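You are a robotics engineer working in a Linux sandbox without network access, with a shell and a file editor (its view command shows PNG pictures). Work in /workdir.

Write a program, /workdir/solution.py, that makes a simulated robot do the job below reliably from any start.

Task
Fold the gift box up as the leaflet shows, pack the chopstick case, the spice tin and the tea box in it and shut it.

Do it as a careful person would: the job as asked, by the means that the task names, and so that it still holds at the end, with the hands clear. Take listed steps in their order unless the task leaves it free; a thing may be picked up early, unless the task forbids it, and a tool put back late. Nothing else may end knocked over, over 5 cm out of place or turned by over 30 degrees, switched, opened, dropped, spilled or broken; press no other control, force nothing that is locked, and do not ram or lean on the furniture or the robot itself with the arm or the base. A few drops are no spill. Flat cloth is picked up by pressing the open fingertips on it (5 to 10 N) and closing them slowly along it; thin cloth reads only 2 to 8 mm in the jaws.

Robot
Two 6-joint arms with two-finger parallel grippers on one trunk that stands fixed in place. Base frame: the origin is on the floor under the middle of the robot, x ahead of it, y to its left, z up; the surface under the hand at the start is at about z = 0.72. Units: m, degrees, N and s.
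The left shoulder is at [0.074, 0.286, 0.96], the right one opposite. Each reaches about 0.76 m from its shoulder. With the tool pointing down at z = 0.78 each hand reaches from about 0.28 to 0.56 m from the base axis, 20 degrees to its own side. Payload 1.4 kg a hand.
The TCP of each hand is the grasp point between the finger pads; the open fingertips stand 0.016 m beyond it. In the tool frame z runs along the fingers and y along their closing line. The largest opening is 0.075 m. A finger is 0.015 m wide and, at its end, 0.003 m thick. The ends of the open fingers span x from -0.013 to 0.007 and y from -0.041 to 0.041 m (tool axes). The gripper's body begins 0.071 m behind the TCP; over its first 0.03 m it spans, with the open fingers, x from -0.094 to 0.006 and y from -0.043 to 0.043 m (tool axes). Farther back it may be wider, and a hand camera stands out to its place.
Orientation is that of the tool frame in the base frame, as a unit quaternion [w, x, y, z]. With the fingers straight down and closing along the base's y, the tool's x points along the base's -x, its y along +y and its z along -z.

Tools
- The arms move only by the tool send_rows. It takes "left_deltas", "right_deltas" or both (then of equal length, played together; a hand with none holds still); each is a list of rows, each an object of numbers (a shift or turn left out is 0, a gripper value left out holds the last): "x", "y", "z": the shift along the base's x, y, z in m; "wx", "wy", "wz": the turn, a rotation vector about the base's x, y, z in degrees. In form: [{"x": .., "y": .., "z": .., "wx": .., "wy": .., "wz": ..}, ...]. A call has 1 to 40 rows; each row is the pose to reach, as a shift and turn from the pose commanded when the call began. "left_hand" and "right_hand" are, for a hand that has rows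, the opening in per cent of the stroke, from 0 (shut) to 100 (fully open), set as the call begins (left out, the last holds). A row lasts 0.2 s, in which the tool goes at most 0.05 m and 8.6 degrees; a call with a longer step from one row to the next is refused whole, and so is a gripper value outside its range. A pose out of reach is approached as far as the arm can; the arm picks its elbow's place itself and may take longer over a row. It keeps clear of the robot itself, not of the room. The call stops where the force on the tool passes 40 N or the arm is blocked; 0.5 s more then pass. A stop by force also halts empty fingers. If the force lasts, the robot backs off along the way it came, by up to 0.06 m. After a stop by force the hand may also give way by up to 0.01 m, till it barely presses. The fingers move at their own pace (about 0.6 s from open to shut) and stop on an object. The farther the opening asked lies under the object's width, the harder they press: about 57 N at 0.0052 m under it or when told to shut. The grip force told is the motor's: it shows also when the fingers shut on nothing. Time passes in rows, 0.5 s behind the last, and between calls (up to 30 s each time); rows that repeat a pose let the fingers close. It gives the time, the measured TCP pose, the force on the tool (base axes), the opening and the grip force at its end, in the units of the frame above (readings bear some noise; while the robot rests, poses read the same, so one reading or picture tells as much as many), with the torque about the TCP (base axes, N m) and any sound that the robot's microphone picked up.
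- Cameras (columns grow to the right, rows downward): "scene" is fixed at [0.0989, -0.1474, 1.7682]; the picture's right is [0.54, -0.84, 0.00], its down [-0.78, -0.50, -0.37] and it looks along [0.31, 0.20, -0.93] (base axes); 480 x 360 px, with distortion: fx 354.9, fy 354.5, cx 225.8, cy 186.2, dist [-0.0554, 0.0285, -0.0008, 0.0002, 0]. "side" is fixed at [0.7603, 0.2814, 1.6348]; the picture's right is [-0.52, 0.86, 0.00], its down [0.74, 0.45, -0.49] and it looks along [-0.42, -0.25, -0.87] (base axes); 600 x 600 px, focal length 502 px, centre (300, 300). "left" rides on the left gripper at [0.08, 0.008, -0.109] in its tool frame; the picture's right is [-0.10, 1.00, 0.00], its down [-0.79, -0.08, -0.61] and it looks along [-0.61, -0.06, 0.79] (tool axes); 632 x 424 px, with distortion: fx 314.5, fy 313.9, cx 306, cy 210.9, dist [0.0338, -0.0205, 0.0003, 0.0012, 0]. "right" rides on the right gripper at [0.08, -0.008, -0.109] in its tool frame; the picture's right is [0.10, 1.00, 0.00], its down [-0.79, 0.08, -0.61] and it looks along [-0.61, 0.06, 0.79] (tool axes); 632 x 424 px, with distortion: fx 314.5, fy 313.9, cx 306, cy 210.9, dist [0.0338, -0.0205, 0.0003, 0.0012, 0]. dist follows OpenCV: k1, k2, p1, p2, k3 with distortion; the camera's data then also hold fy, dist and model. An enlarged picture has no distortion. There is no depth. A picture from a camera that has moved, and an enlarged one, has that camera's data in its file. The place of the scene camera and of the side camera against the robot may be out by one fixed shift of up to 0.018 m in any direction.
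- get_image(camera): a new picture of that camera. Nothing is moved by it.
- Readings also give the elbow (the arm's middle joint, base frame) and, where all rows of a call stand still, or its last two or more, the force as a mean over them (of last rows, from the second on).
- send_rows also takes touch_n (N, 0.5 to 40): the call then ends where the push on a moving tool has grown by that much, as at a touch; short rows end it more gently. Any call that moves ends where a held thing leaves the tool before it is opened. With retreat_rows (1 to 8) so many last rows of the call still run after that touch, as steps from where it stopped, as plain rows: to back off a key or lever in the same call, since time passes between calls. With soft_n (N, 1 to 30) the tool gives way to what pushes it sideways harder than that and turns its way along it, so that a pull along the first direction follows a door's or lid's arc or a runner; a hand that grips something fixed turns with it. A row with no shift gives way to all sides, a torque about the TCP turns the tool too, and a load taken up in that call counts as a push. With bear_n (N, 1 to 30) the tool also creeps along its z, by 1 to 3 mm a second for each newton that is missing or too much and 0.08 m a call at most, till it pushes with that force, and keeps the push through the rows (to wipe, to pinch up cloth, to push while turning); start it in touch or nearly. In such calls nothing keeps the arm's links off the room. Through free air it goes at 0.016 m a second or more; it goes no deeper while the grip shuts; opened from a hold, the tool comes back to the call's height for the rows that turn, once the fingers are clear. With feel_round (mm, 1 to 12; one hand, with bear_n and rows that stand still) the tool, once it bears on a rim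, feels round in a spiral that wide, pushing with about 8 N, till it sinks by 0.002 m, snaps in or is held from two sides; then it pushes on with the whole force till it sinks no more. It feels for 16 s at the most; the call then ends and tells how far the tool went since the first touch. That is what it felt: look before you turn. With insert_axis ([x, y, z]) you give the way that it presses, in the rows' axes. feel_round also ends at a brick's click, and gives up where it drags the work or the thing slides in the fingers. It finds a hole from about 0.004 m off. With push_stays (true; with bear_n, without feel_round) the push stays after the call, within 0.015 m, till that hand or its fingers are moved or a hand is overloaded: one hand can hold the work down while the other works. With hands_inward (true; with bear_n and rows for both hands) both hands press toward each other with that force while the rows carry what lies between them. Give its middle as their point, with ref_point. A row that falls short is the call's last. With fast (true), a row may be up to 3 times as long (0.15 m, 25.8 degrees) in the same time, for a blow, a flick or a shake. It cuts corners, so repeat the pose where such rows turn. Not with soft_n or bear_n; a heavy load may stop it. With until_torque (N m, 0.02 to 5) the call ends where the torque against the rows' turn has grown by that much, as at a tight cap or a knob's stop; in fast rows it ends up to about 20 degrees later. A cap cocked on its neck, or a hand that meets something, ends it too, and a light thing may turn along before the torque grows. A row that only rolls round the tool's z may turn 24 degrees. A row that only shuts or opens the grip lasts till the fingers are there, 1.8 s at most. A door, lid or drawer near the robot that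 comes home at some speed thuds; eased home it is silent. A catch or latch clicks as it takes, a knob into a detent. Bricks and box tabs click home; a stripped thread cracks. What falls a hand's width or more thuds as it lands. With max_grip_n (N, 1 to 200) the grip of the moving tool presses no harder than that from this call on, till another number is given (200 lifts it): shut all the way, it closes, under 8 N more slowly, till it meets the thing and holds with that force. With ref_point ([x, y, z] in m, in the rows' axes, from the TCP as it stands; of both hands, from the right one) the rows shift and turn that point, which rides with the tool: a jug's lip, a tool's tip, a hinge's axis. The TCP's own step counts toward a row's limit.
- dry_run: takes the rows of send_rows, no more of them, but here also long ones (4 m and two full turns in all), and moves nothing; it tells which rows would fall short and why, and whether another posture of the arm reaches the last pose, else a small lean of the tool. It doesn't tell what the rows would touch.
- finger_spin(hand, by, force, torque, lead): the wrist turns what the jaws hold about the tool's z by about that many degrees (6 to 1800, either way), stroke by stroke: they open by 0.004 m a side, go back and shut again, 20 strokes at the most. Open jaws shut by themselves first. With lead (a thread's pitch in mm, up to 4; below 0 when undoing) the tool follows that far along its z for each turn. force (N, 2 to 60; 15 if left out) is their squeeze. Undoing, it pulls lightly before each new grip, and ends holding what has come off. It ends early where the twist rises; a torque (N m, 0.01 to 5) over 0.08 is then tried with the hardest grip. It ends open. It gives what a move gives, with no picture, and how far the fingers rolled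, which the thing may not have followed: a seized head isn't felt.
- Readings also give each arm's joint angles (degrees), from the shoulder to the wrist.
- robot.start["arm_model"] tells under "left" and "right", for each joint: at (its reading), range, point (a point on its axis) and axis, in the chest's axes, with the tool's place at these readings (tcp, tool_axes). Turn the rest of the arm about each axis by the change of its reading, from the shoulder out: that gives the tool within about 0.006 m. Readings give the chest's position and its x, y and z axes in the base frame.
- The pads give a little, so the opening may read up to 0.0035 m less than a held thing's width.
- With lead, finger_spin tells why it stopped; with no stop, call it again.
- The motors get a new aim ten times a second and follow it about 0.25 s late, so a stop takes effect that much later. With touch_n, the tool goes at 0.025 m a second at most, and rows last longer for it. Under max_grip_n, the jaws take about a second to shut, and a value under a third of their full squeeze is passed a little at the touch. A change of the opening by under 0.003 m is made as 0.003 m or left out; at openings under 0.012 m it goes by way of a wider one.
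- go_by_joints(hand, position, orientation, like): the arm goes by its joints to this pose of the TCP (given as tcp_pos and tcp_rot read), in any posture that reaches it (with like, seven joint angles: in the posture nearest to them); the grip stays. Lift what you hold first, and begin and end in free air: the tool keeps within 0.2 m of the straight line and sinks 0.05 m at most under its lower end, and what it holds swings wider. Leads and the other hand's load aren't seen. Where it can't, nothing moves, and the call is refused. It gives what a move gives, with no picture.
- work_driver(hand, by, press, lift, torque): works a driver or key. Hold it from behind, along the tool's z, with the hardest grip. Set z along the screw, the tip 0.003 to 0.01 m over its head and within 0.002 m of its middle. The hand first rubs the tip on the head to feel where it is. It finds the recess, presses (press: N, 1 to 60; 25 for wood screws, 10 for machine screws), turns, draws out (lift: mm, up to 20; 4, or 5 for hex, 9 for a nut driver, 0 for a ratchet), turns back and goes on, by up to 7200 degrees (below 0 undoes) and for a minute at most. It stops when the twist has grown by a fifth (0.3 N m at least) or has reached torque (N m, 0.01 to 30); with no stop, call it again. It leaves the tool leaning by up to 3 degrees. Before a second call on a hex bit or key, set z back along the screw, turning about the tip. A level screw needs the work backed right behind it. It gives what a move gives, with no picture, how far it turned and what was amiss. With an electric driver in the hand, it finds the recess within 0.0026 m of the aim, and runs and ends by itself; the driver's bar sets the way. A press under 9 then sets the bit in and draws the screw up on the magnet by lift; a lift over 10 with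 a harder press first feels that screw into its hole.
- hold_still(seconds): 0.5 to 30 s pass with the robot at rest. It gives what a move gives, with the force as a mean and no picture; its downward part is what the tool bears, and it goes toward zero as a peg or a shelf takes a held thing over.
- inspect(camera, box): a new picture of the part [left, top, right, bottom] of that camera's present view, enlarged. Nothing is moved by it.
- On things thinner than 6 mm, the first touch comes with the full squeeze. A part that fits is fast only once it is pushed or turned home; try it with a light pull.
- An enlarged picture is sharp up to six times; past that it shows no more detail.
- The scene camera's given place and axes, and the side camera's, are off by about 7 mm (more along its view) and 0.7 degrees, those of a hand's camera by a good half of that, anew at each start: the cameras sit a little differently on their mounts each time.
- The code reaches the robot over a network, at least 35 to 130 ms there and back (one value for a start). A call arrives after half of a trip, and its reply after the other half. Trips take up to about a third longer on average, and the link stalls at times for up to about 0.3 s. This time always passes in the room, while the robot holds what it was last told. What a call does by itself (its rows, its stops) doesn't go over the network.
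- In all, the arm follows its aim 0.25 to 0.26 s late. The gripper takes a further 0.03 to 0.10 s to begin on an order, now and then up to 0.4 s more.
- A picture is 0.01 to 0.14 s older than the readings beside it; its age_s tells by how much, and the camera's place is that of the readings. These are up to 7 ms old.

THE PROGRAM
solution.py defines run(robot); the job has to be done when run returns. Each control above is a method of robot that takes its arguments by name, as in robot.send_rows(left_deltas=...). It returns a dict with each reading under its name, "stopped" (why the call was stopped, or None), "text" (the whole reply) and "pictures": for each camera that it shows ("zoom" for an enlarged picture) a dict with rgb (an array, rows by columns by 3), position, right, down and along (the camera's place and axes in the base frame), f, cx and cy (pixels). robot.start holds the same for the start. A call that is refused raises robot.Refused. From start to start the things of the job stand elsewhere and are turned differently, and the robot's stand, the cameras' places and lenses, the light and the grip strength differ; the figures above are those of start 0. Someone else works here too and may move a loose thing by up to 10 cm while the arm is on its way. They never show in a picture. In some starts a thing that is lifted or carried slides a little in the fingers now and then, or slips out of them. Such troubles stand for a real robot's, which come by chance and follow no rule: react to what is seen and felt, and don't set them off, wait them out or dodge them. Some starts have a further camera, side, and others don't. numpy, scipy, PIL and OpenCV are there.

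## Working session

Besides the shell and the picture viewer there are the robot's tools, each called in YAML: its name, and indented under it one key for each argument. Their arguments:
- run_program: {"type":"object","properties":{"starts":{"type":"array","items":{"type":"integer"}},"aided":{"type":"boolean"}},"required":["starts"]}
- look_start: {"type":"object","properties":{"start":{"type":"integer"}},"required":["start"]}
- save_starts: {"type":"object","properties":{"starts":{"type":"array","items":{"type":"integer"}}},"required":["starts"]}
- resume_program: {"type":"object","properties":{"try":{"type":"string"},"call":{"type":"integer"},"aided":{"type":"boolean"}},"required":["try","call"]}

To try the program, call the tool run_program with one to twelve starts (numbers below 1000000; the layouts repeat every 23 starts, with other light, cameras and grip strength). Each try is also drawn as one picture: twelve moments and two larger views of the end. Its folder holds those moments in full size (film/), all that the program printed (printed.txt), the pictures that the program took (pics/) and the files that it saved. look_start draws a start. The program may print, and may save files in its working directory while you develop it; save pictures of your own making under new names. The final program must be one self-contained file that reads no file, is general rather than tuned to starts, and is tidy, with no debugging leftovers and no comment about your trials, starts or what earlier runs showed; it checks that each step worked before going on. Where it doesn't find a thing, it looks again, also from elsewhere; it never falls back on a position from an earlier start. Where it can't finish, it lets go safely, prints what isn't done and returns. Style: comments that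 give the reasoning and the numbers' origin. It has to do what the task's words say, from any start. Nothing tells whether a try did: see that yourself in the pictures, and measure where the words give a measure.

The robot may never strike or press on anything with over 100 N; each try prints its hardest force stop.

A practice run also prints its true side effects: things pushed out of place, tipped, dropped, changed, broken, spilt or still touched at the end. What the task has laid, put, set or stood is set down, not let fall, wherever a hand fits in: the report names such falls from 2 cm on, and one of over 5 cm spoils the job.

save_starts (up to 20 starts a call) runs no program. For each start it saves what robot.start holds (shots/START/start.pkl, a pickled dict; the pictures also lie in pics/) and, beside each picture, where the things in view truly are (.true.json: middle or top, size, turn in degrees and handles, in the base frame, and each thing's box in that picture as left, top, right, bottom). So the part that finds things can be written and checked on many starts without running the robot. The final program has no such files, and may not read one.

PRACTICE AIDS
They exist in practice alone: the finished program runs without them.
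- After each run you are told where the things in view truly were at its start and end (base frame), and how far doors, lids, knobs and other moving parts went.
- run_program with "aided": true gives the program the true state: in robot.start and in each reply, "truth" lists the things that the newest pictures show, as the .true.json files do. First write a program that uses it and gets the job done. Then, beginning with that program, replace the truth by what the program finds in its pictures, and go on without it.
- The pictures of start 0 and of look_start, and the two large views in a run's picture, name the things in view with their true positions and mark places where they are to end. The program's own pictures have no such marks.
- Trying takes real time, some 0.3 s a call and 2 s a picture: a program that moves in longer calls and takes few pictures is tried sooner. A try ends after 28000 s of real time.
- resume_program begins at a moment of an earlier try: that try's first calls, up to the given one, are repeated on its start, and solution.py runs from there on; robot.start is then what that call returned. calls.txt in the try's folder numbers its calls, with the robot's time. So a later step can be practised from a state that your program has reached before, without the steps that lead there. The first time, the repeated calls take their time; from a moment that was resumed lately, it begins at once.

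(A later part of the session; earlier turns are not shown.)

View /workdir/dev/t.png

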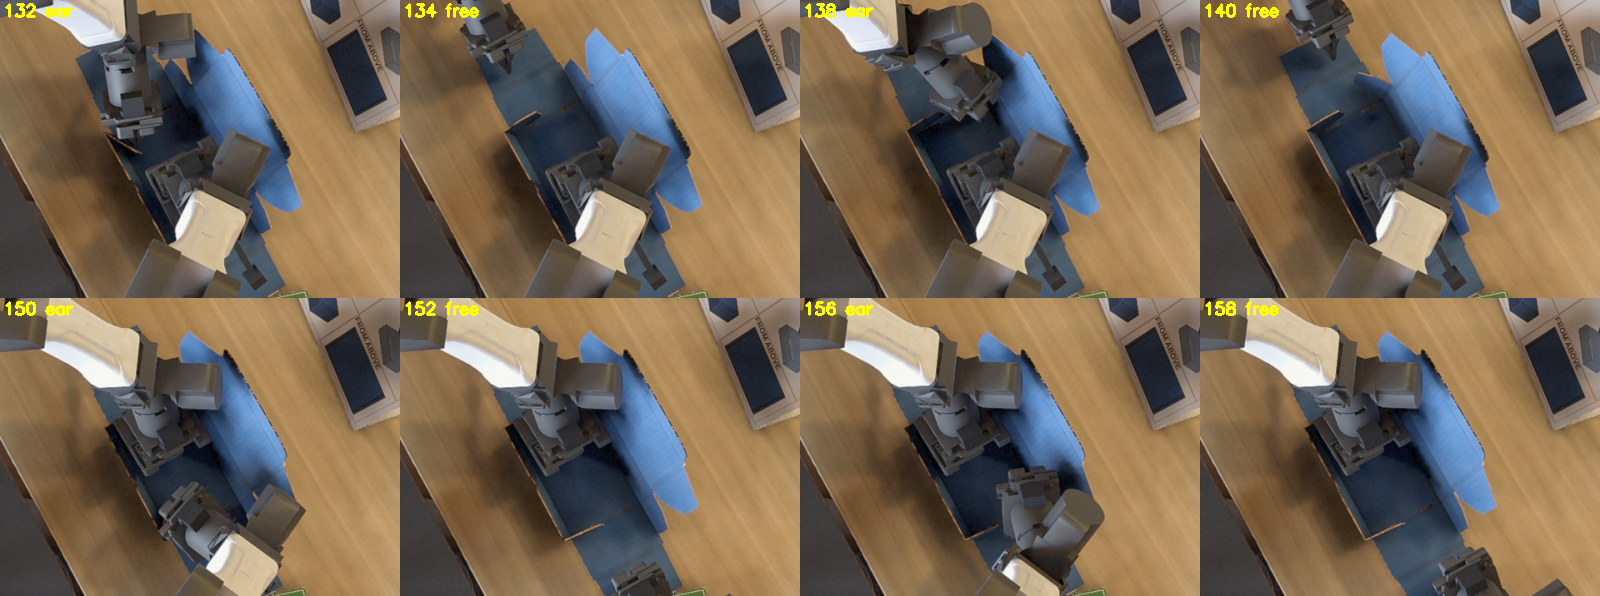

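```bash
cd /workdir; wc -l dev/*.py
```

```text
   12 dev/a2.py
   24 dev/a3.py
   30 dev/a4.py
   31 dev/a5.py
   23 dev/a6.py
   15 dev/a7.py
   17 dev/a8.py
  214 dev/core.py
   62 dev/dbg.py
   25 dev/e1.py
   30 dev/e2.py
   21 dev/e3.py
   25 dev/e4.py
   19 dev/e5.py
   17 dev/e6.py
    5 dev/e7.py
   23 dev/e8.py
   31 dev/geom0.py
   13 dev/hand0.py
   67 dev/kin.py
   65 dev/mot0.py
    4 dev/off.py
   17 dev/overview.py
   17 dev/rect0.py
   35 dev/shape.py
   23 dev/sheet.py
  128 dev/steps.py
   83 dev/vis0.py
 1076 total
```

```bash
cd /workdir/dev; cat kin.py shape.py core.py
```

```text
import numpy as np, cv2, pickle
from scipy.spatial.transform import Rotation as Rot
rad, deg = np.radians, np.degrees
HANDS = ('left', 'right')
import heapq
from scipy.spatial import cKDTree
UP = np.array([0, 0, 1.])
class Failed(Exception): pass
def vec(*v):
    return np.array(v + (0,) * (3 - len(v)), float)
def unit(v):
    v = np.asarray(v, float); return v / np.linalg.norm(v)
def rotm(v):
    return cv2.Rodrigues(np.asarray(v, float))[0]
def rotv(R):
    return Rot.from_matrix(R).as_rotvec()
def pose(p, R=np.eye(3)):
    T = np.eye(4); T[:3, :3] = R; T[:3, 3] = p; return T
def turn(point, axis, degrees):
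    R = rotm(np.asarray(axis, float) * rad(degrees)); p = np.asarray(point, float)
    return pose(p - R @ p, R)
def inv(T):
    return pose(-T[:3, :3].T @ T[:3, 3], T[:3, :3].T)
def apply(T, p):
    return np.asarray(p, float) @ T[:3, :3].T + T[:3, 3]
def axes(z, x):
    z = unit(z); x = unit(np.asarray(x, float) - z * np.dot(x, z))
    return np.column_stack([x, np.cross(z, x), z])
def blend(A, B, t):
    return pose(A[:3, 3] + t * (B[:3, 3] - A[:3, 3]), rotm(t * rotv(B[:3, :3] @ A[:3, :3].T)) @ A[:3, :3])
def gap(A, B):
    return np.linalg.norm(A[:3, 3] - B[:3, 3]), deg(np.linalg.norm(rotv(A[:3, :3] @ B[:3, :3].T)))

class Chain:
    def __init__(self, start, hand):
        m = start['arm_model'][hand]; live = [0, 1, 3, 4, 5, 6]
        chest = np.array(start['chest position'])
        self.at = np.array(m['at'])[live]; self.range = np.array(m['range'])[live]
        self.range[2, 0] = 18
        self.point = np.array(m['point'])[live] + chest
        self.axis = np.array([unit(m['axis'][j]) for j in live])
        U, _, V = np.linalg.svd(np.array(m['tool_axes']).T)
        self.tool = pose(m['tcp'] + chest, U @ V)
    def fk(self, q, full=False):
        T = np.eye(4); P = []; A = []
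        for j in range(6):
            P.append(apply(T, self.point[j])); A.append(T[:3, :3] @ self.axis[j])
            T = T @ turn(self.point[j], self.axis[j], q[j] - self.at[j])
        T = T @ self.tool
        return (T, np.array(P), np.array(A)) if full else T
    def jac(self, q):
        T, P, A = self.fk(q, True)
        return T, np.vstack([np.cross(A, T[:3, 3] - P).T, A.T])
    def ik(self, G, q=(35, 45, 80, 50, 90, 0), zero=0):
        q = np.array(q, float); w = np.array([1, 1, 1, .2, .2, .2])
        for _ in range(60):
            T, J = self.jac(q)
            e = np.r_[G[:3, 3] - T[:3, 3], rotv(G[:3, :3] @ T[:3, :3].T)] * w
            if np.linalg.norm(e) < 2e-4: break
            J = J * w[:, None]
            d = deg(J.T @ np.linalg.solve(J @ J.T + 1e-4 * np.eye(6), e))
            pinned = np.where(d > 0, q >= self.range[:, 1] + zero, q <= self.range[:, 0] + zero)
            if pinned.any():
                J = J * ~pinned; d = deg(J.T @ np.linalg.solve(J @ J.T + 1e-4 * np.eye(6), e))
            if abs(d).max() < 0.005: break
            q = np.clip(q + d * min(1, 25 / abs(d).max()), self.range[:, 0] + zero, self.range[:, 1] + zero)
        return q, np.linalg.norm(e)

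def mirrored(half):
    return half + [(-x, y) for x, y in half[::-1] if x]
PANELS = {
    'base': (None, (0, 0), mirrored([(90.7, -56), (90.7, 56)])),
    'front wall': ('base', (0, -1), mirrored([(0, -107), (5, -108.2), (9, -111.7), (11, -117.6), (88.4, -117.6), (88.4, -56)])),
    'back wall': ('base', (0, 1), mirrored([(88.4, 56), (88.4, 117.9)])),
    'lid': ('back wall', (0, 1), mirrored([(82.6, 117.9), (82.6, 227.6)])),
    'tuck flap': ('lid', (0, 1), mirrored([(78.6, 227.6), (78.6, 261), (76.9, 269.3), (72.2, 276.4), (65, 281.1), (56.6, 282.8)]))}
for side, s in zip(HANDS, (-1, 1)):
    for name, parent, outline in (
            ('front ear', 'front wall', [(88.4, -115.8), (116, -114), (140, -100.3), (140, -63), (137, -58.7), (88.4, -58.5)]),
            ('back ear', 'back wall', [(88.4, 58.5), (137, 58.7), (140, 63), (140, 100.3), (116, 114), (88.4, 115.8)]),
            ('outer wall', 'base', [(90.7, -56.3), (152.7, -56.6), (152.7, 56.6), (90.7, 56.3)]),
            ('wall top', side + ' outer wall', [(152.7, -53.7), (157.6, -53.7), (157.6, 53.7), (152.7, 53.7)]),
            ('inner wall', side + ' wall top', [(157.6, -53.7), (218, -50.5), (218, 50.5), (157.6, 53.7)]),
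            ('lid wing', 'lid', [(82.6, 119.5), (95, 122.3), (102.8, 126.4), (109.6, 131.5), (117.5, 139.4), (131, 157), (136, 166), (136, 203), (82.6, 222)])):
        PANELS[side + ' ' + name] = (parent, (s, 0), [(s * x, y) for x, y in outline][::s])

class Box:
    def __init__(self, T, angle=None):
        self.T = T; self.angle = dict(angle or dict.fromkeys(PANELS, 0.))
    def frames(self):
        frames = {None: self.T}
        for name, (parent, out, outline) in PANELS.items():
            hinge = vec(*out) * min(np.dot(outline, out)) + .8 * UP
            frames[name] = frames[parent] @ turn(hinge / 1e3, (out[1], -out[0], 0), self.angle[name])
        return frames
    def cloud(self):
        frames = self.frames(); points = []
        for name, (_, _, outline) in PANELS.items():
            low, high = np.min(outline, 0), np.max(outline, 0)
            x, y = np.meshgrid(*[np.linspace(a, b, int((b - a) / 10) + 2) for a, b in zip(low, high)])
            points.append(apply(frames[name], np.c_[x.ravel(), y.ravel(), 0 * x.ravel()] / 1e3))
        return np.vstack(points)

TABLE = 0.72
TIP = pose([0, 0, 0.016])
STIFF = np.array([80, 80, 80, 15, 10, 10.]) * np.pi / 180
RUB = np.array([0.40, 0.62, 0.62, 0.80, 0.80, 1.0])
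RUB_LOAD = np.array([0, 0.09, 0.08, 0.3, 1.1, 0])
SAG = np.array([0, -0.2, -0.12, -0.08, 0, 0])
FLEX = np.array([0, 0.065, 0.03, 0.45, 0.9, 0])
LASH = np.array([0.18, 0.09, 0.03, 0.05, 0.10, 0.11])
SWEEP = np.array([1, 1, .8, .6, .5, .75])
DOWN = axes([0, 0, -1], [-1, 0, 0])

class Arm:
    contact = np.zeros(3)
    # joint zeros, base shift mm, base turn, camera shift mm, camera turn
    GUESS = np.array([0.] * 6 + [0, 0, 0, 0, -0.9, 0] + [0] * 6)
    SPREAD = np.array([1, 1, 1, 4, 3, 3] + [20, 20, 15, .4, .4, 1] + [3, 3, 4, .4, .4, .4])
    def __init__(self, start, hand):
        self.hand = hand; self.chain = Chain(start, hand); self.s = 1 if hand == 'left' else -1
        self.cal = self.GUESS.copy(); self.way = np.zeros(6); self.sights = []; self.tips = []
        self.update(start)
        self.sent = self.tcp.copy(); self.goal = self.q.copy(); self.force = np.zeros(3)
        self.mount = inv(self.tcp @ TIP) @ View(start['pictures'][hand]).T
        self.trim = np.zeros(6); self.rub = np.ones(6)
    def update(self, r):
        w, x, y, z = r[self.hand + '_tcp_rot']
        self.tcp = pose(r[self.hand + '_tcp_pos'], Rot.from_quat([x, y, z, w]).as_matrix())
        q = np.array(r[self.hand + '_joint angles'])[[0, 1, 3, 4, 5, 6]]
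        self.q = q; self.width = r[self.hand + '_grip_width']; self.felt = np.array(r[self.hand + '_ft_force'])
    def weight(self, q):
        T, P, A = self.chain.fk(q, True)
        at = np.array([P[0], (P[1] + P[2]) / 2, (P[2] + P[3]) / 2, P[4], P[5], apply(T, [-.035, 0, -.085])])
        m = np.array([0, 1.3, .9, .45, .35, .6])
        lever = np.array([m[j:] @ (at[j:] - P[j]) for j in range(6)])
        return 9.81 * (lever[:, 0] * A[:, 1] - lever[:, 1] * A[:, 0])
    def base(self, cal):
        return pose(cal[6:9] / 1e3) @ turn(self.chain.point[0], cal[9:12], 1.)
    def tip_at(self, q, way=0, cal=None, weight=None):
        cal = self.cal if cal is None else cal
        return self.base(cal) @ self.chain.fk(q + cal[:6] + FLEX * (self.weight(q) if weight is None else weight) - LASH * way) @ TIP
    @property
    def tip(self):
        return self.tip_at(self.q, self.way)
    @property
    def wanted(self):
        return self.tip_at(self.goal)
    def eye(self, cal=None):
        cal = self.cal if cal is None else cal
        return self.mount @ pose(cal[12:15] / 1e3, rotm(rad(cal[15:18])))
    def solve(self, G, q=None):
        G = inv(self.base(self.cal)) @ G @ inv(TIP)
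        q = np.array([35, 45, 80, 50, 90, 0.]) if q is None else q
        q, e = self.chain.ik(G, q + self.cal[:6], self.cal[:6])
        return q - self.cal[:6] - FLEX * self.weight(q), e
    def room(self, G, q=None):
        q, e = self.solve(G, q); r = self.chain.range
        return -1 if e > 1e-3 else min((q - r[:, 0]).min(), (r[:, 1] - q).min())
    def balls(self, q, width):
        T, P, _ = self.chain.fk(q + self.cal[:6], True); base = self.base(self.cal); w = width * 500
        hand = [(x, s * y, z, r) for s in (-1, 1) for x, y, z, r in (
            (-2, w + 1, -7, 8), (-9, w + 2, -24, 14), (-8, w + 6, -48, 15), (-36, w + 6, -50, 16), (-55, w + 8, -66, 18), (-12, w + 8, -68, 18),
            (-14, 25 + w / 2, -88, 22), (-44, 25 + w / 2, -88, 22), (-74, 25 + w / 2, -88, 22))]
        hand = np.array(hand + [(-44, 0, -120, 32), (-44, 0, -160, 34), (5, 0, -138, 14), (30, 0, -138, 14), (55, 0, -138, 14), (85, 0, -132, 26)]) / 1e3
        links = [P[4], (P[3] + P[4]) / 2] + [P[3] + t * (P[2] - P[3]) for t in np.linspace(0, 1, 6)]
        return np.vstack([apply(base @ T @ TIP, hand[:, :3]), apply(base, links)]), np.r_[hand[:, 3], [.04] * 8]
    def calibrate(self):
        def misfit(x):
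            r = [(x - self.GUESS) / self.SPREAD]; eye = self.eye(x)
            for q, way, g, T, W in self.sights:
                E = inv(T) @ self.tip_at(q, way, x, g) @ eye
                e = W @ np.r_[E[:3, 3], rotv(E[:3, :3])]
                r.append(e / (1 + e @ e / 30) ** 0.25)
            for p, ray in self.tips:
                X = apply(inv(eye), p); r.append((X[:2] / X[2] - ray[:2]) / 0.002)
            return np.concatenate(r)
        from scipy.optimize import least_squares
        s = least_squares(misfit, self.cal, method='lm', xtol=1e-4, ftol=1e-4); self.cal = s.x
        return s.fun[18:18 + 6 * len(self.sights)].reshape(-1, 6)

class Rig:
    def __init__(self, robot):
        self.robot = robot; self.arms = {h: Arm(robot.start, h) for h in HANDS}
        self.left, self.right = self.both = tuple(self.arms.values()); self.calls = 0
        self.fixed = {c: p for c, p in robot.start['pictures'].items()}
    def call(self, name, **kw):
        r = getattr(self.robot, name)(**kw); self.calls += 1
        if 'left_tcp_pos' in r:
            for a in self.arms.values(): a.update(r)
        return r
    def move(self, paths, v=0.18, w=40, grip={}, rest=1, least=1, **kw):
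        def marks(path):
            return [m if isinstance(m, tuple) else (m, np.zeros(3)) for m in (path if isinstance(path, list) else [path])]
        paths = {a: [(a.wanted, a.force)] + marks(p) for a, p in paths.items()}
        n = max(2, *map(len, paths.values())); rows = {a: [] for a in paths}
        for p in paths.values(): p += [p[-1]] * (n - len(p))
        for i in range(n - 1):
            g = np.max([(*gap(p[i][0], p[i + 1][0]), np.linalg.norm(p[i][1] - p[i + 1][1])) for p in paths.values()], 0)
            k = max(least, int(np.ceil(max(g / [v, w, 25]) / 0.2)))
            for a, p in paths.items():
                (A, F), (B, G) = p[i:i + 2]
                rows[a] += [(blend(A, B, t), F + t * (G - F)) for t in np.arange(1, k + 1) / k]
        for a, Ts in rows.items():
            stuck = a.goal.copy() if a.force.any() else a.q - LASH * a.way
            out = []
            for i, (T, F) in enumerate(Ts):
                q, e = a.solve(T, a.goal); a.goal = q
                if e > 3e-3: raise RuntimeError(('unreachable', a.hand, i, e, q))
                going = abs(q - stuck) > 0.12
                a.way = np.where(going, np.sign(q - stuck), a.way); stuck = np.where(going, q, stuck)
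                aim = q + SAG + a.chain.jac(q)[1].T @ np.r_[F, np.cross(T[:3, :3] @ apply(TIP, a.contact), F)] / STIFF
                out.append(a.chain.fk(aim + a.way * (RUB + RUB_LOAD * abs(a.weight(q)) + LASH)))
            rows[a] = out + [out[-1]] * rest; a.force = F
        return self.play(rows, grip, **kw)
    def play(self, rows, grip, **kw):
        fine = {a: [a.sent] for a in rows}
        for step in zip(*rows.values()):
            g = np.max([gap(f[-1], T) for f, T in zip(fine.values(), step)], 0)
            k = int(max(g[0] / 0.049, g[1] / 8.4)) + 1
            for f, T in zip(fine.values(), step): f += [blend(f[-1], T, (j + 1) / k) for j in range(k)]
        for i in range(1, len(f), 40):
            args = dict(kw)
            for a, f in fine.items():
                C = a.sent
                args[a.hand + '_deltas'] = [dict(zip(('x', 'y', 'z', 'wx', 'wy', 'wz'), map(float, np.r_[T[:3, 3] - C[:3, 3], deg(rotv(T[:3, :3] @ C[:3, :3].T))]))) for T in f[i:i + 40]]
                if a in grip: args[a.hand + '_hand'] = float(np.clip(grip[a] / 0.075 * 100, 0, 100))
            r = self.call('send_rows', **args)
            for a, f in fine.items(): a.sent = f[i:i + 40][-1]
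            extra = [l for l in r['text'].split('\n') if not l.startswith(('time_s', 'left_', 'right_', 'chest', 'left joints allow', 'right joints allow', 'stops so far'))]
            if extra or r['stopped']: print('   !', self.calls, extra)
            if r['stopped']:
                for a in rows: a.sent = a.tcp.copy(); a.goal = a.q.copy()
                raise Failed(r['stopped'])
            if 'out of reach' in r['text']: raise Failed('short')
        return r
    def gauge(self, a, width):
        other = self.both[a is self.left]; others, sizes = other.balls(other.q, other.width)
        things = cKDTree(self.cloud())
        def clearance(q):
            P, r = a.balls(q, width)
            bar = np.maximum(abs(P - apply(a.base(a.cal), (0, 0, .855))) - (.18, .42, .035), 0)
            return np.array([(things.query(P)[0] - r).min(), (P[:, 2] - r).min() - TABLE, (np.linalg.norm(bar, axis=1) - r).min() - .005,
                             (np.linalg.norm(P[12:, None] - others, axis=2) - r[12:, None] - sizes).min() - .02])
        return clearance
    def reach(self, a, goal, width=None, v=.2):
        clearance = self.gauge(a, max(a.width, width or 0))
        if a.room(goal) < 0: raise Failed('the %s hand cannot reach' % a.hand)
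        ends = np.array([a.goal, a.solve(goal)[0]]); rng = np.random.default_rng(0)
        need = np.minimum(np.minimum(*map(clearance, ends)) - .002, .018)
        stops = [pose(d * UP) @ T @ pose(-e * UP) for T in (a.wanted, goal) for d, e in ((.04, 0), (.09, 0), (0, .05), (.05, .05))]
        nodes = [*ends] + [a.solve(T)[0] for T in stops + [park(a)]]
        for _ in range(60):
            i, j = rng.integers(11, size=2)
            nodes.append(np.clip(nodes[i] + rng.uniform() * (nodes[j] - nodes[i]) + rng.normal(0, (14, 12, 12, 20, 20, 35)), *(a.chain.range + (4, -4)).T))
        heap, seen = [(0, 0, [ends[0]])], set()
        while heap:
            cost, i, path = heapq.heappop(heap)
            if i in seen: continue
            leg = np.linspace(path[-1], nodes[i], int(abs((nodes[i] - path[-1]) * SWEEP).max() / 2) + 2)[1:]
            if not all((clearance(q) >= need).all() for q in leg[::-1]): continue
            seen.add(i); path = path + [*leg[::-3][::-1]]
            if i == 1: return self.move({a: [a.tip_at(q) for q in path[2:-1]] + [goal]}, v=v, grip={} if width is None else {a: width})
            for j, q in enumerate(nodes):
                if j not in seen: heapq.heappush(heap, (cost + np.linalg.norm((q - nodes[i]) * SWEEP) + 3 + 1e-6 * i, j, path))
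        raise Failed('the %s hand finds no free way' % a.hand)
    def look(self, arm):
        r = self.call('get_image', camera=arm.hand); v = View(r['pictures'][arm.hand])
        v.T = arm.tip @ arm.eye(); keep(self, arm.hand, r)
        return v

def park(a):
    return pose([.27, .36 * a.s, .9], DOWN)
def sight(g, a, B):
    v = g.look(a)
    T, res, ok, C, _, _ = fit_flat(v, inv(B) @ v.T, (50, 40, 25, 15, 8, 4, 3, 3)[2 * (len(a.sights) > 1):])
    if (ok & (abs(res) < 1.5)).sum() < 70: print('poor sight', ok.sum()); return
    W = np.linalg.cholesky(np.linalg.inv(C + np.diag([.0004 ** 2] * 3 + [.002 ** 2] * 3))).T
    a.sights.append((a.q.copy(), a.way.copy(), a.weight(a.q), B @ T, W))
    return a.calibrate()
def calibrate(g, B):
    g.move({a: pose([.36, .3 * a.s, .84], DOWN) for a in g.arms.values()})
    for a in g.arms.values():
        wood = -1e9
        for k in range(5):
            v = g.look(a); wood = np.maximum(wood, woodness(v))
            P = [np.array([.0055, s * (a.width / 2 + .0015), -.001]) for s in (-1, 1)]
            t = [find_tip(wood, v.project(p, a.eye()), 0) for p in P]
            if all(x is not None for x in t):
                a.tips = list(zip(P, v.rays(t))); break
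            g.move({a: pose([.02, .02 * a.s, 0]) @ a.wanted})
        else: print('no tips')
    g.move({a: park(a) for a in g.arms.values()}, grip={a: 0 for a in g.arms.values()})
    c = apply(B, [0, .05, 0]); rng = np.random.default_rng(0)
    for a in g.arms.values():
        C = []
        while len(C) < 40:
            z = unit([rng.uniform(-.4, .9), -a.s * rng.uniform(-.3, 1.1), -1]); an = rad(rng.uniform(-40, 140))
            R = axes(z, [-np.cos(an), a.s * np.sin(an), 0]); d = R @ [-.4, 0, .9]
            G = pose(c + [*rng.uniform(-.06, .06, 2), 0] - d * rng.uniform(.22, .3) - R @ [.08, 0, -.125], R)
            if d[2] < -.6 and G[2, 3] > .79 and G[1, 3] * a.s > -.1 and G[0, 3] < .48 and a.room(G) > 12: C.append((G, a.solve(G)[0]))
        pick = [min(C, key=lambda c: abs(c[1] - a.q).sum())]
        while len(pick) < 8: pick.append(max(C, key=lambda c: min(np.linalg.norm(c[1] - p[1]) for p in pick)))
        while pick:
            pick.sort(key=lambda c: -abs(c[1] - a.q).max())
            g.move({a: pick.pop()[0]}, v=.2, w=40, rest=2); e = sight(g, a, B)
        print(a.hand, 'cal', a.cal, np.linalg.norm(a.calibrate(), axis=1))
        g.move({a: park(a)}, v=.2, w=40)
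def level(B, at):
    p = apply(inv(B), at); R = rotm([0, 0, np.arctan2(B[1, 0], B[0, 0])])
    return pose([*(at - R @ p)[:2], TABLE], R)
def locate(g, a):
    v = g.look(a)
    T, res, ok, C, _, _ = fit_flat(v, inv(g.B) @ v.T, (25, 15, 8, 4, 3, 3))
    B = v.T @ inv(T); g.B = level(B, a.tip[:3, 3])
    print('locate', (ok & (abs(res) < 1.5)).sum(), g.B[:2, 3] * 1e3, deg(rotv(B[:3, :3])), 'tip z', apply(inv(B), a.tip[:3, 3])[2:] * 1e3, a.tip[2:3, 3] * 1e3 - 720)
```

```bash
cd /workdir/dev; cat steps.py dbg.py e7.py; cat b last off.py
```

```text
class Job(Rig):
    def cloud(self):
        return Box(self.B, self.angle).cloud()
    def at(self, p, lean, cam, pad=(0, 0, 0)):
        lean = vec(*lean); t = np.linalg.norm(lean)
        z = -UP if t == 0 else lean / t * np.sin(rad(t)) - UP * np.cos(rad(t))
        return self.B @ pose(vec(*p) / 1e3, axes(z, vec(*cam))) @ pose(-vec(*pad) / 1e3)
    def push(self, f):
        return self.B[:3, :3] @ vec(*f)

    def presser(self, a, p):
        out = unit(vec(*(p - a.chain.point[0])[:2]))
        return pose(p, axes(.3 * (out - [0, a.s, 0]) - UP, [0, a.s, 0]))
    def drag(self, goal):
        inside = cv2.pointPolygonTest; outline = OUTLINE.astype('f4')
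        spots = np.array([(x, y, .002) for x in np.arange(-.2, .201, .02) for y in np.arange(-.1, .27, .02) if inside(outline, (x, y), True) > .014])
        mid = vec(0, .045)
        for attempt in range(6):
            self.locate()
            d, an = gap(self.B, goal)
            if d < .015 and an < 4: return
            c0, c1 = apply(self.B, mid), apply(goal, mid); an = deg(rotv(goal[:3, :3] @ self.B[:3, :3].T)[2])
            for share in (1, .75, .5, .35, .2):
                moves = [pose((c1 - c0) * t) @ turn(c0, UP, an * share * t) for t in np.linspace(0, 1, 7)]
                track = np.array([apply(M @ self.B, spots) for M in moves]); pick = {}
                for a in self.both:
                    y = track[..., 1] * a.s; x = track[..., 0]
                    room = np.minimum.reduce([y - .06, x - max(.25, self.edge + .03), .5 - np.hypot(x - .06, y - .3)]).min(0)
                    pick[a] = room.argmax() if room.max() > 0 else None
                if None not in pick.values(): break
            else: raise RuntimeError('no drag')
            print('drag', an, share, [spots[i] * 1e3 for i in pick.values()])
            paths = {}
            for a, i in pick.items():
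                p = track[:, i]; way = np.gradient(p, axis=0); way /= np.linalg.norm(way, axis=1)[:, None] + 3e-4
                T = [self.presser(a, q) for q in p]
                paths[a] = [T[0], (T[0], -8 * UP)] + [(t, 8 * (.45 * w - UP)) for t, w in zip(T, way)] + [(T[-1], -8 * UP), T[-1], pose(.04 * UP) @ T[-1]]
            self.move({a: pose(.03 * UP) @ p[0] for a, p in paths.items()}, grip=dict.fromkeys(paths, 0))
            self.move(paths, v=.08)

    def where(self, a):
        return apply(inv(self.B), a.tip[:3, 3]) * 1e3
    def raise_edge(self, lifter, holder, hinge, out, length, hold, cam, force=8):
        hinge, out, cam = vec(*hinge), vec(*out), vec(*cam)
        finger = lambda r, z: self.at(hinge + (r + 3) * out + z * UP, 10 * out - 6 * cam, cam - .1 * out, (4, 0))
        held = lambda d, z: pose(self.push(d * out + z * UP) / 1e3) @ self.at(*hold)
        F = lambda r, z: self.push(r * out + z * UP)
        for attempt in range(5):
            self.move({holder: held(0, 20), lifter: finger(length + 5, 20)}, grip={holder: 0, lifter: 0}); self.locate()
            foot = finger(length + 5, 0)
            self.move({holder: [held(0, 2), (held(0, 2), F(0, -7))], lifter: [foot, (foot, F(0, -8))]}, v=.03)
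            self.move({holder: (held(8, 2), F(7, -9))}, v=.015)
            self.move({holder: (held(5, 2), F(force - 1, -10 - force)), lifter: (foot, F(-force, -8))})
            foot = self.where(lifter)
            arc = [(finger(length * np.cos(a) + 4, length * np.sin(a) + 1), F(-force * np.cos(a), 2 - force * np.sin(a))) for a in rad(np.arange(0, 56, 11))]
            self.move({lifter: arc}, v=.03)
            short = length - np.linalg.norm(self.where(lifter) - foot + length * out); say(self, 'lifted %.0f' % short)
            self.move({holder: (held(5, 2), F(0, -10)), lifter: [lifter.wanted, finger(length + 15, length)]}, v=.06)
            if short < 7: return
        raise RuntimeError('edge')

    def swing(self, hinge, out, cam, r, angle, lean=45):
        a = rad(angle); out = vec(*out)
        p = vec(*hinge) + (r * np.cos(a) + 4 * np.sin(a)) * out + (r * np.sin(a) - 4 * np.cos(a)) * UP
        return self.at(p, -out * lean, cam, (-2, 0))

    def edges(self):
        s = np.sign(self.B[1, 1]); lid, front = self.both[::int(s)]; cam = (-s, 0)
        self.raise_edge(lid, front, (0, 227.6), (0, 1), 55.2, ((0, 143), (0, 40), cam), cam)
        self.move({front: [front.wanted, pose(.04 * UP) @ front.wanted]})
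        self.raise_edge(front, lid, (28 * s, -56), (0, -1), 61.6, ((28 * s, 29), (0, -40), cam), cam); self.locate()
        checkpoint(self, 'edges')
    def walls(self):
        s = np.sign(self.B[1, 1]); lid, front = self.both[::int(s)]; cam = (-s, 0)
        wall = lambda r, a: self.swing((20 * s, -56), (0, -1), cam, r, a, np.interp(a, [95, 130], [45, 38]))
        back = lambda r, a: self.swing((20 * s, 56), (0, 1), cam, r, a, np.interp(a, [95, 130], [45, 35]))
        self.move({front: self.at((20 * s, -140, 40), (0, 45), cam)})
        self.move({front: [wall(80, 8), wall(52, 12)] + [wall(50, a) for a in range(25, 146, 20)] + [(wall(50, 145), -7 * UP)]}, v=.08)
        self.move({lid: [lid.wanted, pose(.07 * UP) @ lid.wanted, self.at((20 * s, 310, 50), (0, -45), cam)]}); say(self, 'front')
        self.move({lid: [back(250, 2.6), back(208, 3), back(208, 10), back(208, 25)]}, v=.08); say(self, 'under')
        self.move({lid: [back(*m) for m in ((208, 38), (206, 50), (195, 64), (170, 78), (120, 88), (52, 92), (52, 110))]}, v=.12); say(self, 'up')
        self.move({lid: [back(52, 128), back(52, 145), (back(52, 145), -7 * UP)]}, v=.05, rest=30); say(self, 'over')
        self.move({lid: [back(52, a) for a in (145, 130, 115, 100, 85)] + [self.at((0, 180, 60), (0, -45), cam)]}, v=.08); say(self, 'free')
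        self.move({front: [wall(50, a) for a in (145, 130, 115, 100, 85)] + [self.at((0, -110, 70), (0, 40), cam)]}, v=.08); say(self, 'free'); self.locate()
        checkpoint(self, 'walls')

    def shift(self, goal):
        for attempt in range(4):
            d, an = gap(self.B, goal)
            if d < .012 and an < 4: return
            options = []
            for a in self.both:
                for side in (-1, 1):
                    G = inv(self.B) @ self.at((25 * side, -56, 42), (0, 0), (side, 0)); track = []; q = None
                    for t in np.linspace(0, 1, 11):
                        B = blend(self.B, goal, t); T = B @ G
                        if a.room(T) < 8 or apply(inv(B), a.chain.point[0])[1] > 0 or apply(T, (.11, 0, 0))[0] < .17: break
                        track.append(T)
                    options.append((len(track), -abs(a.solve(track[0])[0] - a.q).max() if track else 0, a, track, G))
            n, _, a, track, G = max(options, key=lambda o: o[:2]); print('shift', a.hand, n)
            other = self.both[a is self.left]
            self.reach(other, park(other)); self.reach(a, pose(.045 * UP) @ track[0], .045)
            self.move({a: track[0]}, v=.08)
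            self.move({a: track[0]}, grip={a: 0}, rest=6, max_grip_n=12); say(self, 'grip')
            self.move({a: track}, v=.1, w=30)
            self.move({a: track[-1]}, grip={a: .03}, rest=3)
            self.move({a: pose(.05 * UP) @ track[-1]}); self.B = track[-1] @ inv(G); say(self, 'shifted'); self.locate()

    def hold_base(self, a, x):
        spot = lambda z: self.at((x, 0, z), (-25 * np.sign(x), 0), (x, 0), (4, 0))
        self.reach(a, spot(80), .052); self.move({a: spot(12)})
        self.move({a: [spot(2), (spot(2), -14 * UP)]}, v=.03)
    def rise(self, a, z):
        T = a.wanted; T[2, 3] = TABLE + z / 1e3
        return [a.wanted, T]
    def ears(self, s):
        a, holder = self.both[::-s]
        self.hold_base(holder, -52 * s); self.locate()
        for w in (-1, 1):
            def spot(angle, r=40, z=21):
                c, n = np.cos(rad(angle)), np.sin(rad(angle)); yaw = rad(np.interp(angle, [60, 150], [0, 20]))
                way = vec(-s * np.cos(yaw), w * np.sin(yaw))
                return self.at((s * (88.4 + r * c + 4 * n), w * (60 - r * n + 5 * c), z), 50 * way, -way)
            self.reach(a, spot(-20, 80), 0); say(self, 'behind')
            self.move({a: [spot(d) for d in range(-25, 156, 20)]}, v=.08, rest=15); say(self, 'ear')
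            self.move({a: [spot(d) for d in (135, 110, 85)] + [spot(30, 90)]}, v=.08); say(self, 'free')
        self.move({holder: self.rise(holder, 80)}); self.reach(holder, park(holder))

import builtins, os, time
np.set_printoptions(precision=1, suppress=True, linewidth=200)
def print(*a):
    with open('out.txt', 'a') as f: builtins.print(*a, file=f)
LOG = []
def keep(g, tag, r):
    e = dict(tag=tag, n=g.calls, pic=next(iter(r['pictures'].values())), truth=r.get('truth'), arms={h: dict(tip=a.tip, eye=a.eye(), width=a.width, q=a.q, way=a.way) for h, a in g.arms.items()})
    with open('log.pkl', 'ab') as f: pickle.dump(e, f)
def truth(r):
    return {t['name'].replace('gift box ', ''): t for t in r.get('truth') or []}
def angles(r):
    T = truth(r)
    s = ' '.join('%s=%.0f' % (''.join(w[0] for w in n.split()) if ' ' in n else n, t['now']) for n, t in sorted(T.items()) if abs(t.get('now', 0)) > 0.5)
    b = T.get('gift box')
    return s + (' | box %d %d %d tilt %s' % (b['centre'][0] * 1e3, b['centre'][1] * 1e3, b['yaw'], b['tilt']) if b else '')
def boxframe(r):
    T = truth(r); b = T['gift box']; yaw = rad(b['yaw'])
    ref = {'front wall': (0, -.056), 'back wall': (0, .056), 'left outer wall': (-.0907, 0), 'right outer wall': (.0907, 0)}
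    P = np.array([(0, 0)] + [ref[n] for n in ref if n in T]); Q = np.array([b['centre'][:2]] + [T[n]['pivot'][:2] for n in ref if n in T])
    p = (P - P.mean(0)) @ [1, 1j]; q = (Q - Q.mean(0)) @ [1, 1j]
    yaw = np.angle((q * p.conj()).sum() + .004 * np.exp(1j * yaw)); R = rotm([0, 0, yaw])
    return pose([*(Q - P @ R[:2, :2].T).mean(0), 0.72], R)
def zoom(g, p, size, tag='', cam='side'):
    c = g.fixed[cam]; v = View(c); u = v.project(np.asarray(p, float)); s = c['f'] * size / np.linalg.norm(p - c['position']) / 2; sx = s * v.w / v.h
    r = g.call('inspect', camera=cam, box=[int(max(0, u[0] - sx)), int(max(0, u[1] - s)), int(min(v.w, u[0] + sx)), int(min(v.h, u[1] + s))])
    g.angle.update({n: t['now'] for n, t in truth(r).items() if 'now' in t}); keep(g, tag, r); return r
def say(g, tag, size=.42, cam='scene', at=(0, .03, .04)):
    s = ''
    for a in g.arms.values():
        s += ' %s %s e%s Fz%.0f' % (a.hand[0].upper(), (apply(inv(g.B), a.tip[:3, 3]) * 1e3).round().astype(int), (g.B[:3, :3].T @ (a.tip - a.wanted)[:3, 3] * 1e3).round().astype(int), a.felt[2])
    r = zoom(g, apply(g.B, at), size, tag, cam) if size else {}
    print('#%d' % g.calls, tag, ' '.join(s.split()), '|', angles(r)); return r
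def checkpoint(g, name):
    d = {k: v for k, v in g.__dict__.items() if k not in ('robot', 'arms', 'left', 'right', 'both')}
    arms = {h: {k: (v.__dict__ if k == 'chain' else v) for k, v in a.__dict__.items()} for h, a in g.arms.items()}
    pickle.dump((d, arms), open('cp_%s.pkl' % name, 'wb')); print('CHECKPOINT', name, g.calls)
def restore(robot, path):
    d, arms = pickle.load(open('/workdir/runs/' + path, 'rb'))
    g = Job.__new__(Job); g.angle = dict.fromkeys(PANELS, 0.); g.__dict__.update(d); g.robot = robot; g.arms = {}
    for h, s in arms.items():
        a = g.arms[h] = Arm.__new__(Arm); a.__dict__.update(s); a.chain = Chain.__new__(Chain); a.chain.__dict__.update(s['chain'])
    g.left, g.right = g.both = tuple(g.arms.values())
    return g
def P(g, p, z=(0, 0, -1), x=(0, -1, 0), o=(0, 0, 0)):
    return g.B @ pose(np.array(p) / 1e3, axes(z, x)) @ pose(-np.array(o) / 1e3)
def close(g, a, tag):
    r = g.call('inspect', camera=a.hand, box=[150, 70, 450, 270]); keep(g, tag, r); print('      ', angles(r)); return r
def true_locate(g, *a):
    for cam in ('scene', 'side'):
        r = zoom(g, apply(g.B, (0, .03, .04)), .6, 'locate', cam)
        if 'gift box' in truth(r): g.B = boxframe(r); print('#%d locate' % g.calls, angles(r)); return
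def macro(g, a, side):
    u = View(g.fixed[a.hand]).project(np.array([0, side * a.width / 2, 0]), a.eye()).astype(int).tolist()
    r = g.call('inspect', camera=a.hand, box=[u[0] - 52, u[1] - 35, u[0] + 53, u[1] + 35]); keep(g, 'macro', r); M = g.B[:3, :3].T
    print('   #%d' % g.calls, apply(inv(g.B) @ a.tip, [0, side * a.width / 2, 0]) * 1e3, 'e', M @ (a.tip - a.wanted)[:3, 3] * 1e3, 'z', deg(M @ a.tip[:3, 2])[:2], 'F', M @ a.felt, 'w %.1f' % (a.width * 1e3), angles(r))
def guarded(f):
    def run(robot):
        try: f(robot)
        except Exception:
            import traceback; print(traceback.format_exc()[-700:])
    return run
Job.locate = true_locate
@guarded
def run(robot):
    g = restore(robot, '038_start4/cp_away.pkl')
    g.ears(-1); g.ears(1); checkpoint(g, 'ears')
#!/bin/bash
cd /workdir/dev; ./build.sh kin.py shape.py vis0.py core.py steps.py dbg.py ${1:-e7.py}; python3 -c "
from PIL import Image; Image.new('RGB',(8,8)).save('t.png')"
#!/bin/bash
cd /workdir; r=$(ls runs | tail -1); echo $r; cat runs/$r/out.txt; [ -n "$1" ] && python3 dev/sheet.py $r "$@" 2>/dev/null; true
import os
os.chdir('/workdir/dev')
for f in 'kin.py shape.py vis0.py core.py steps.py dbg.py'.split(): exec(open(f).read())
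print = builtins.print
```

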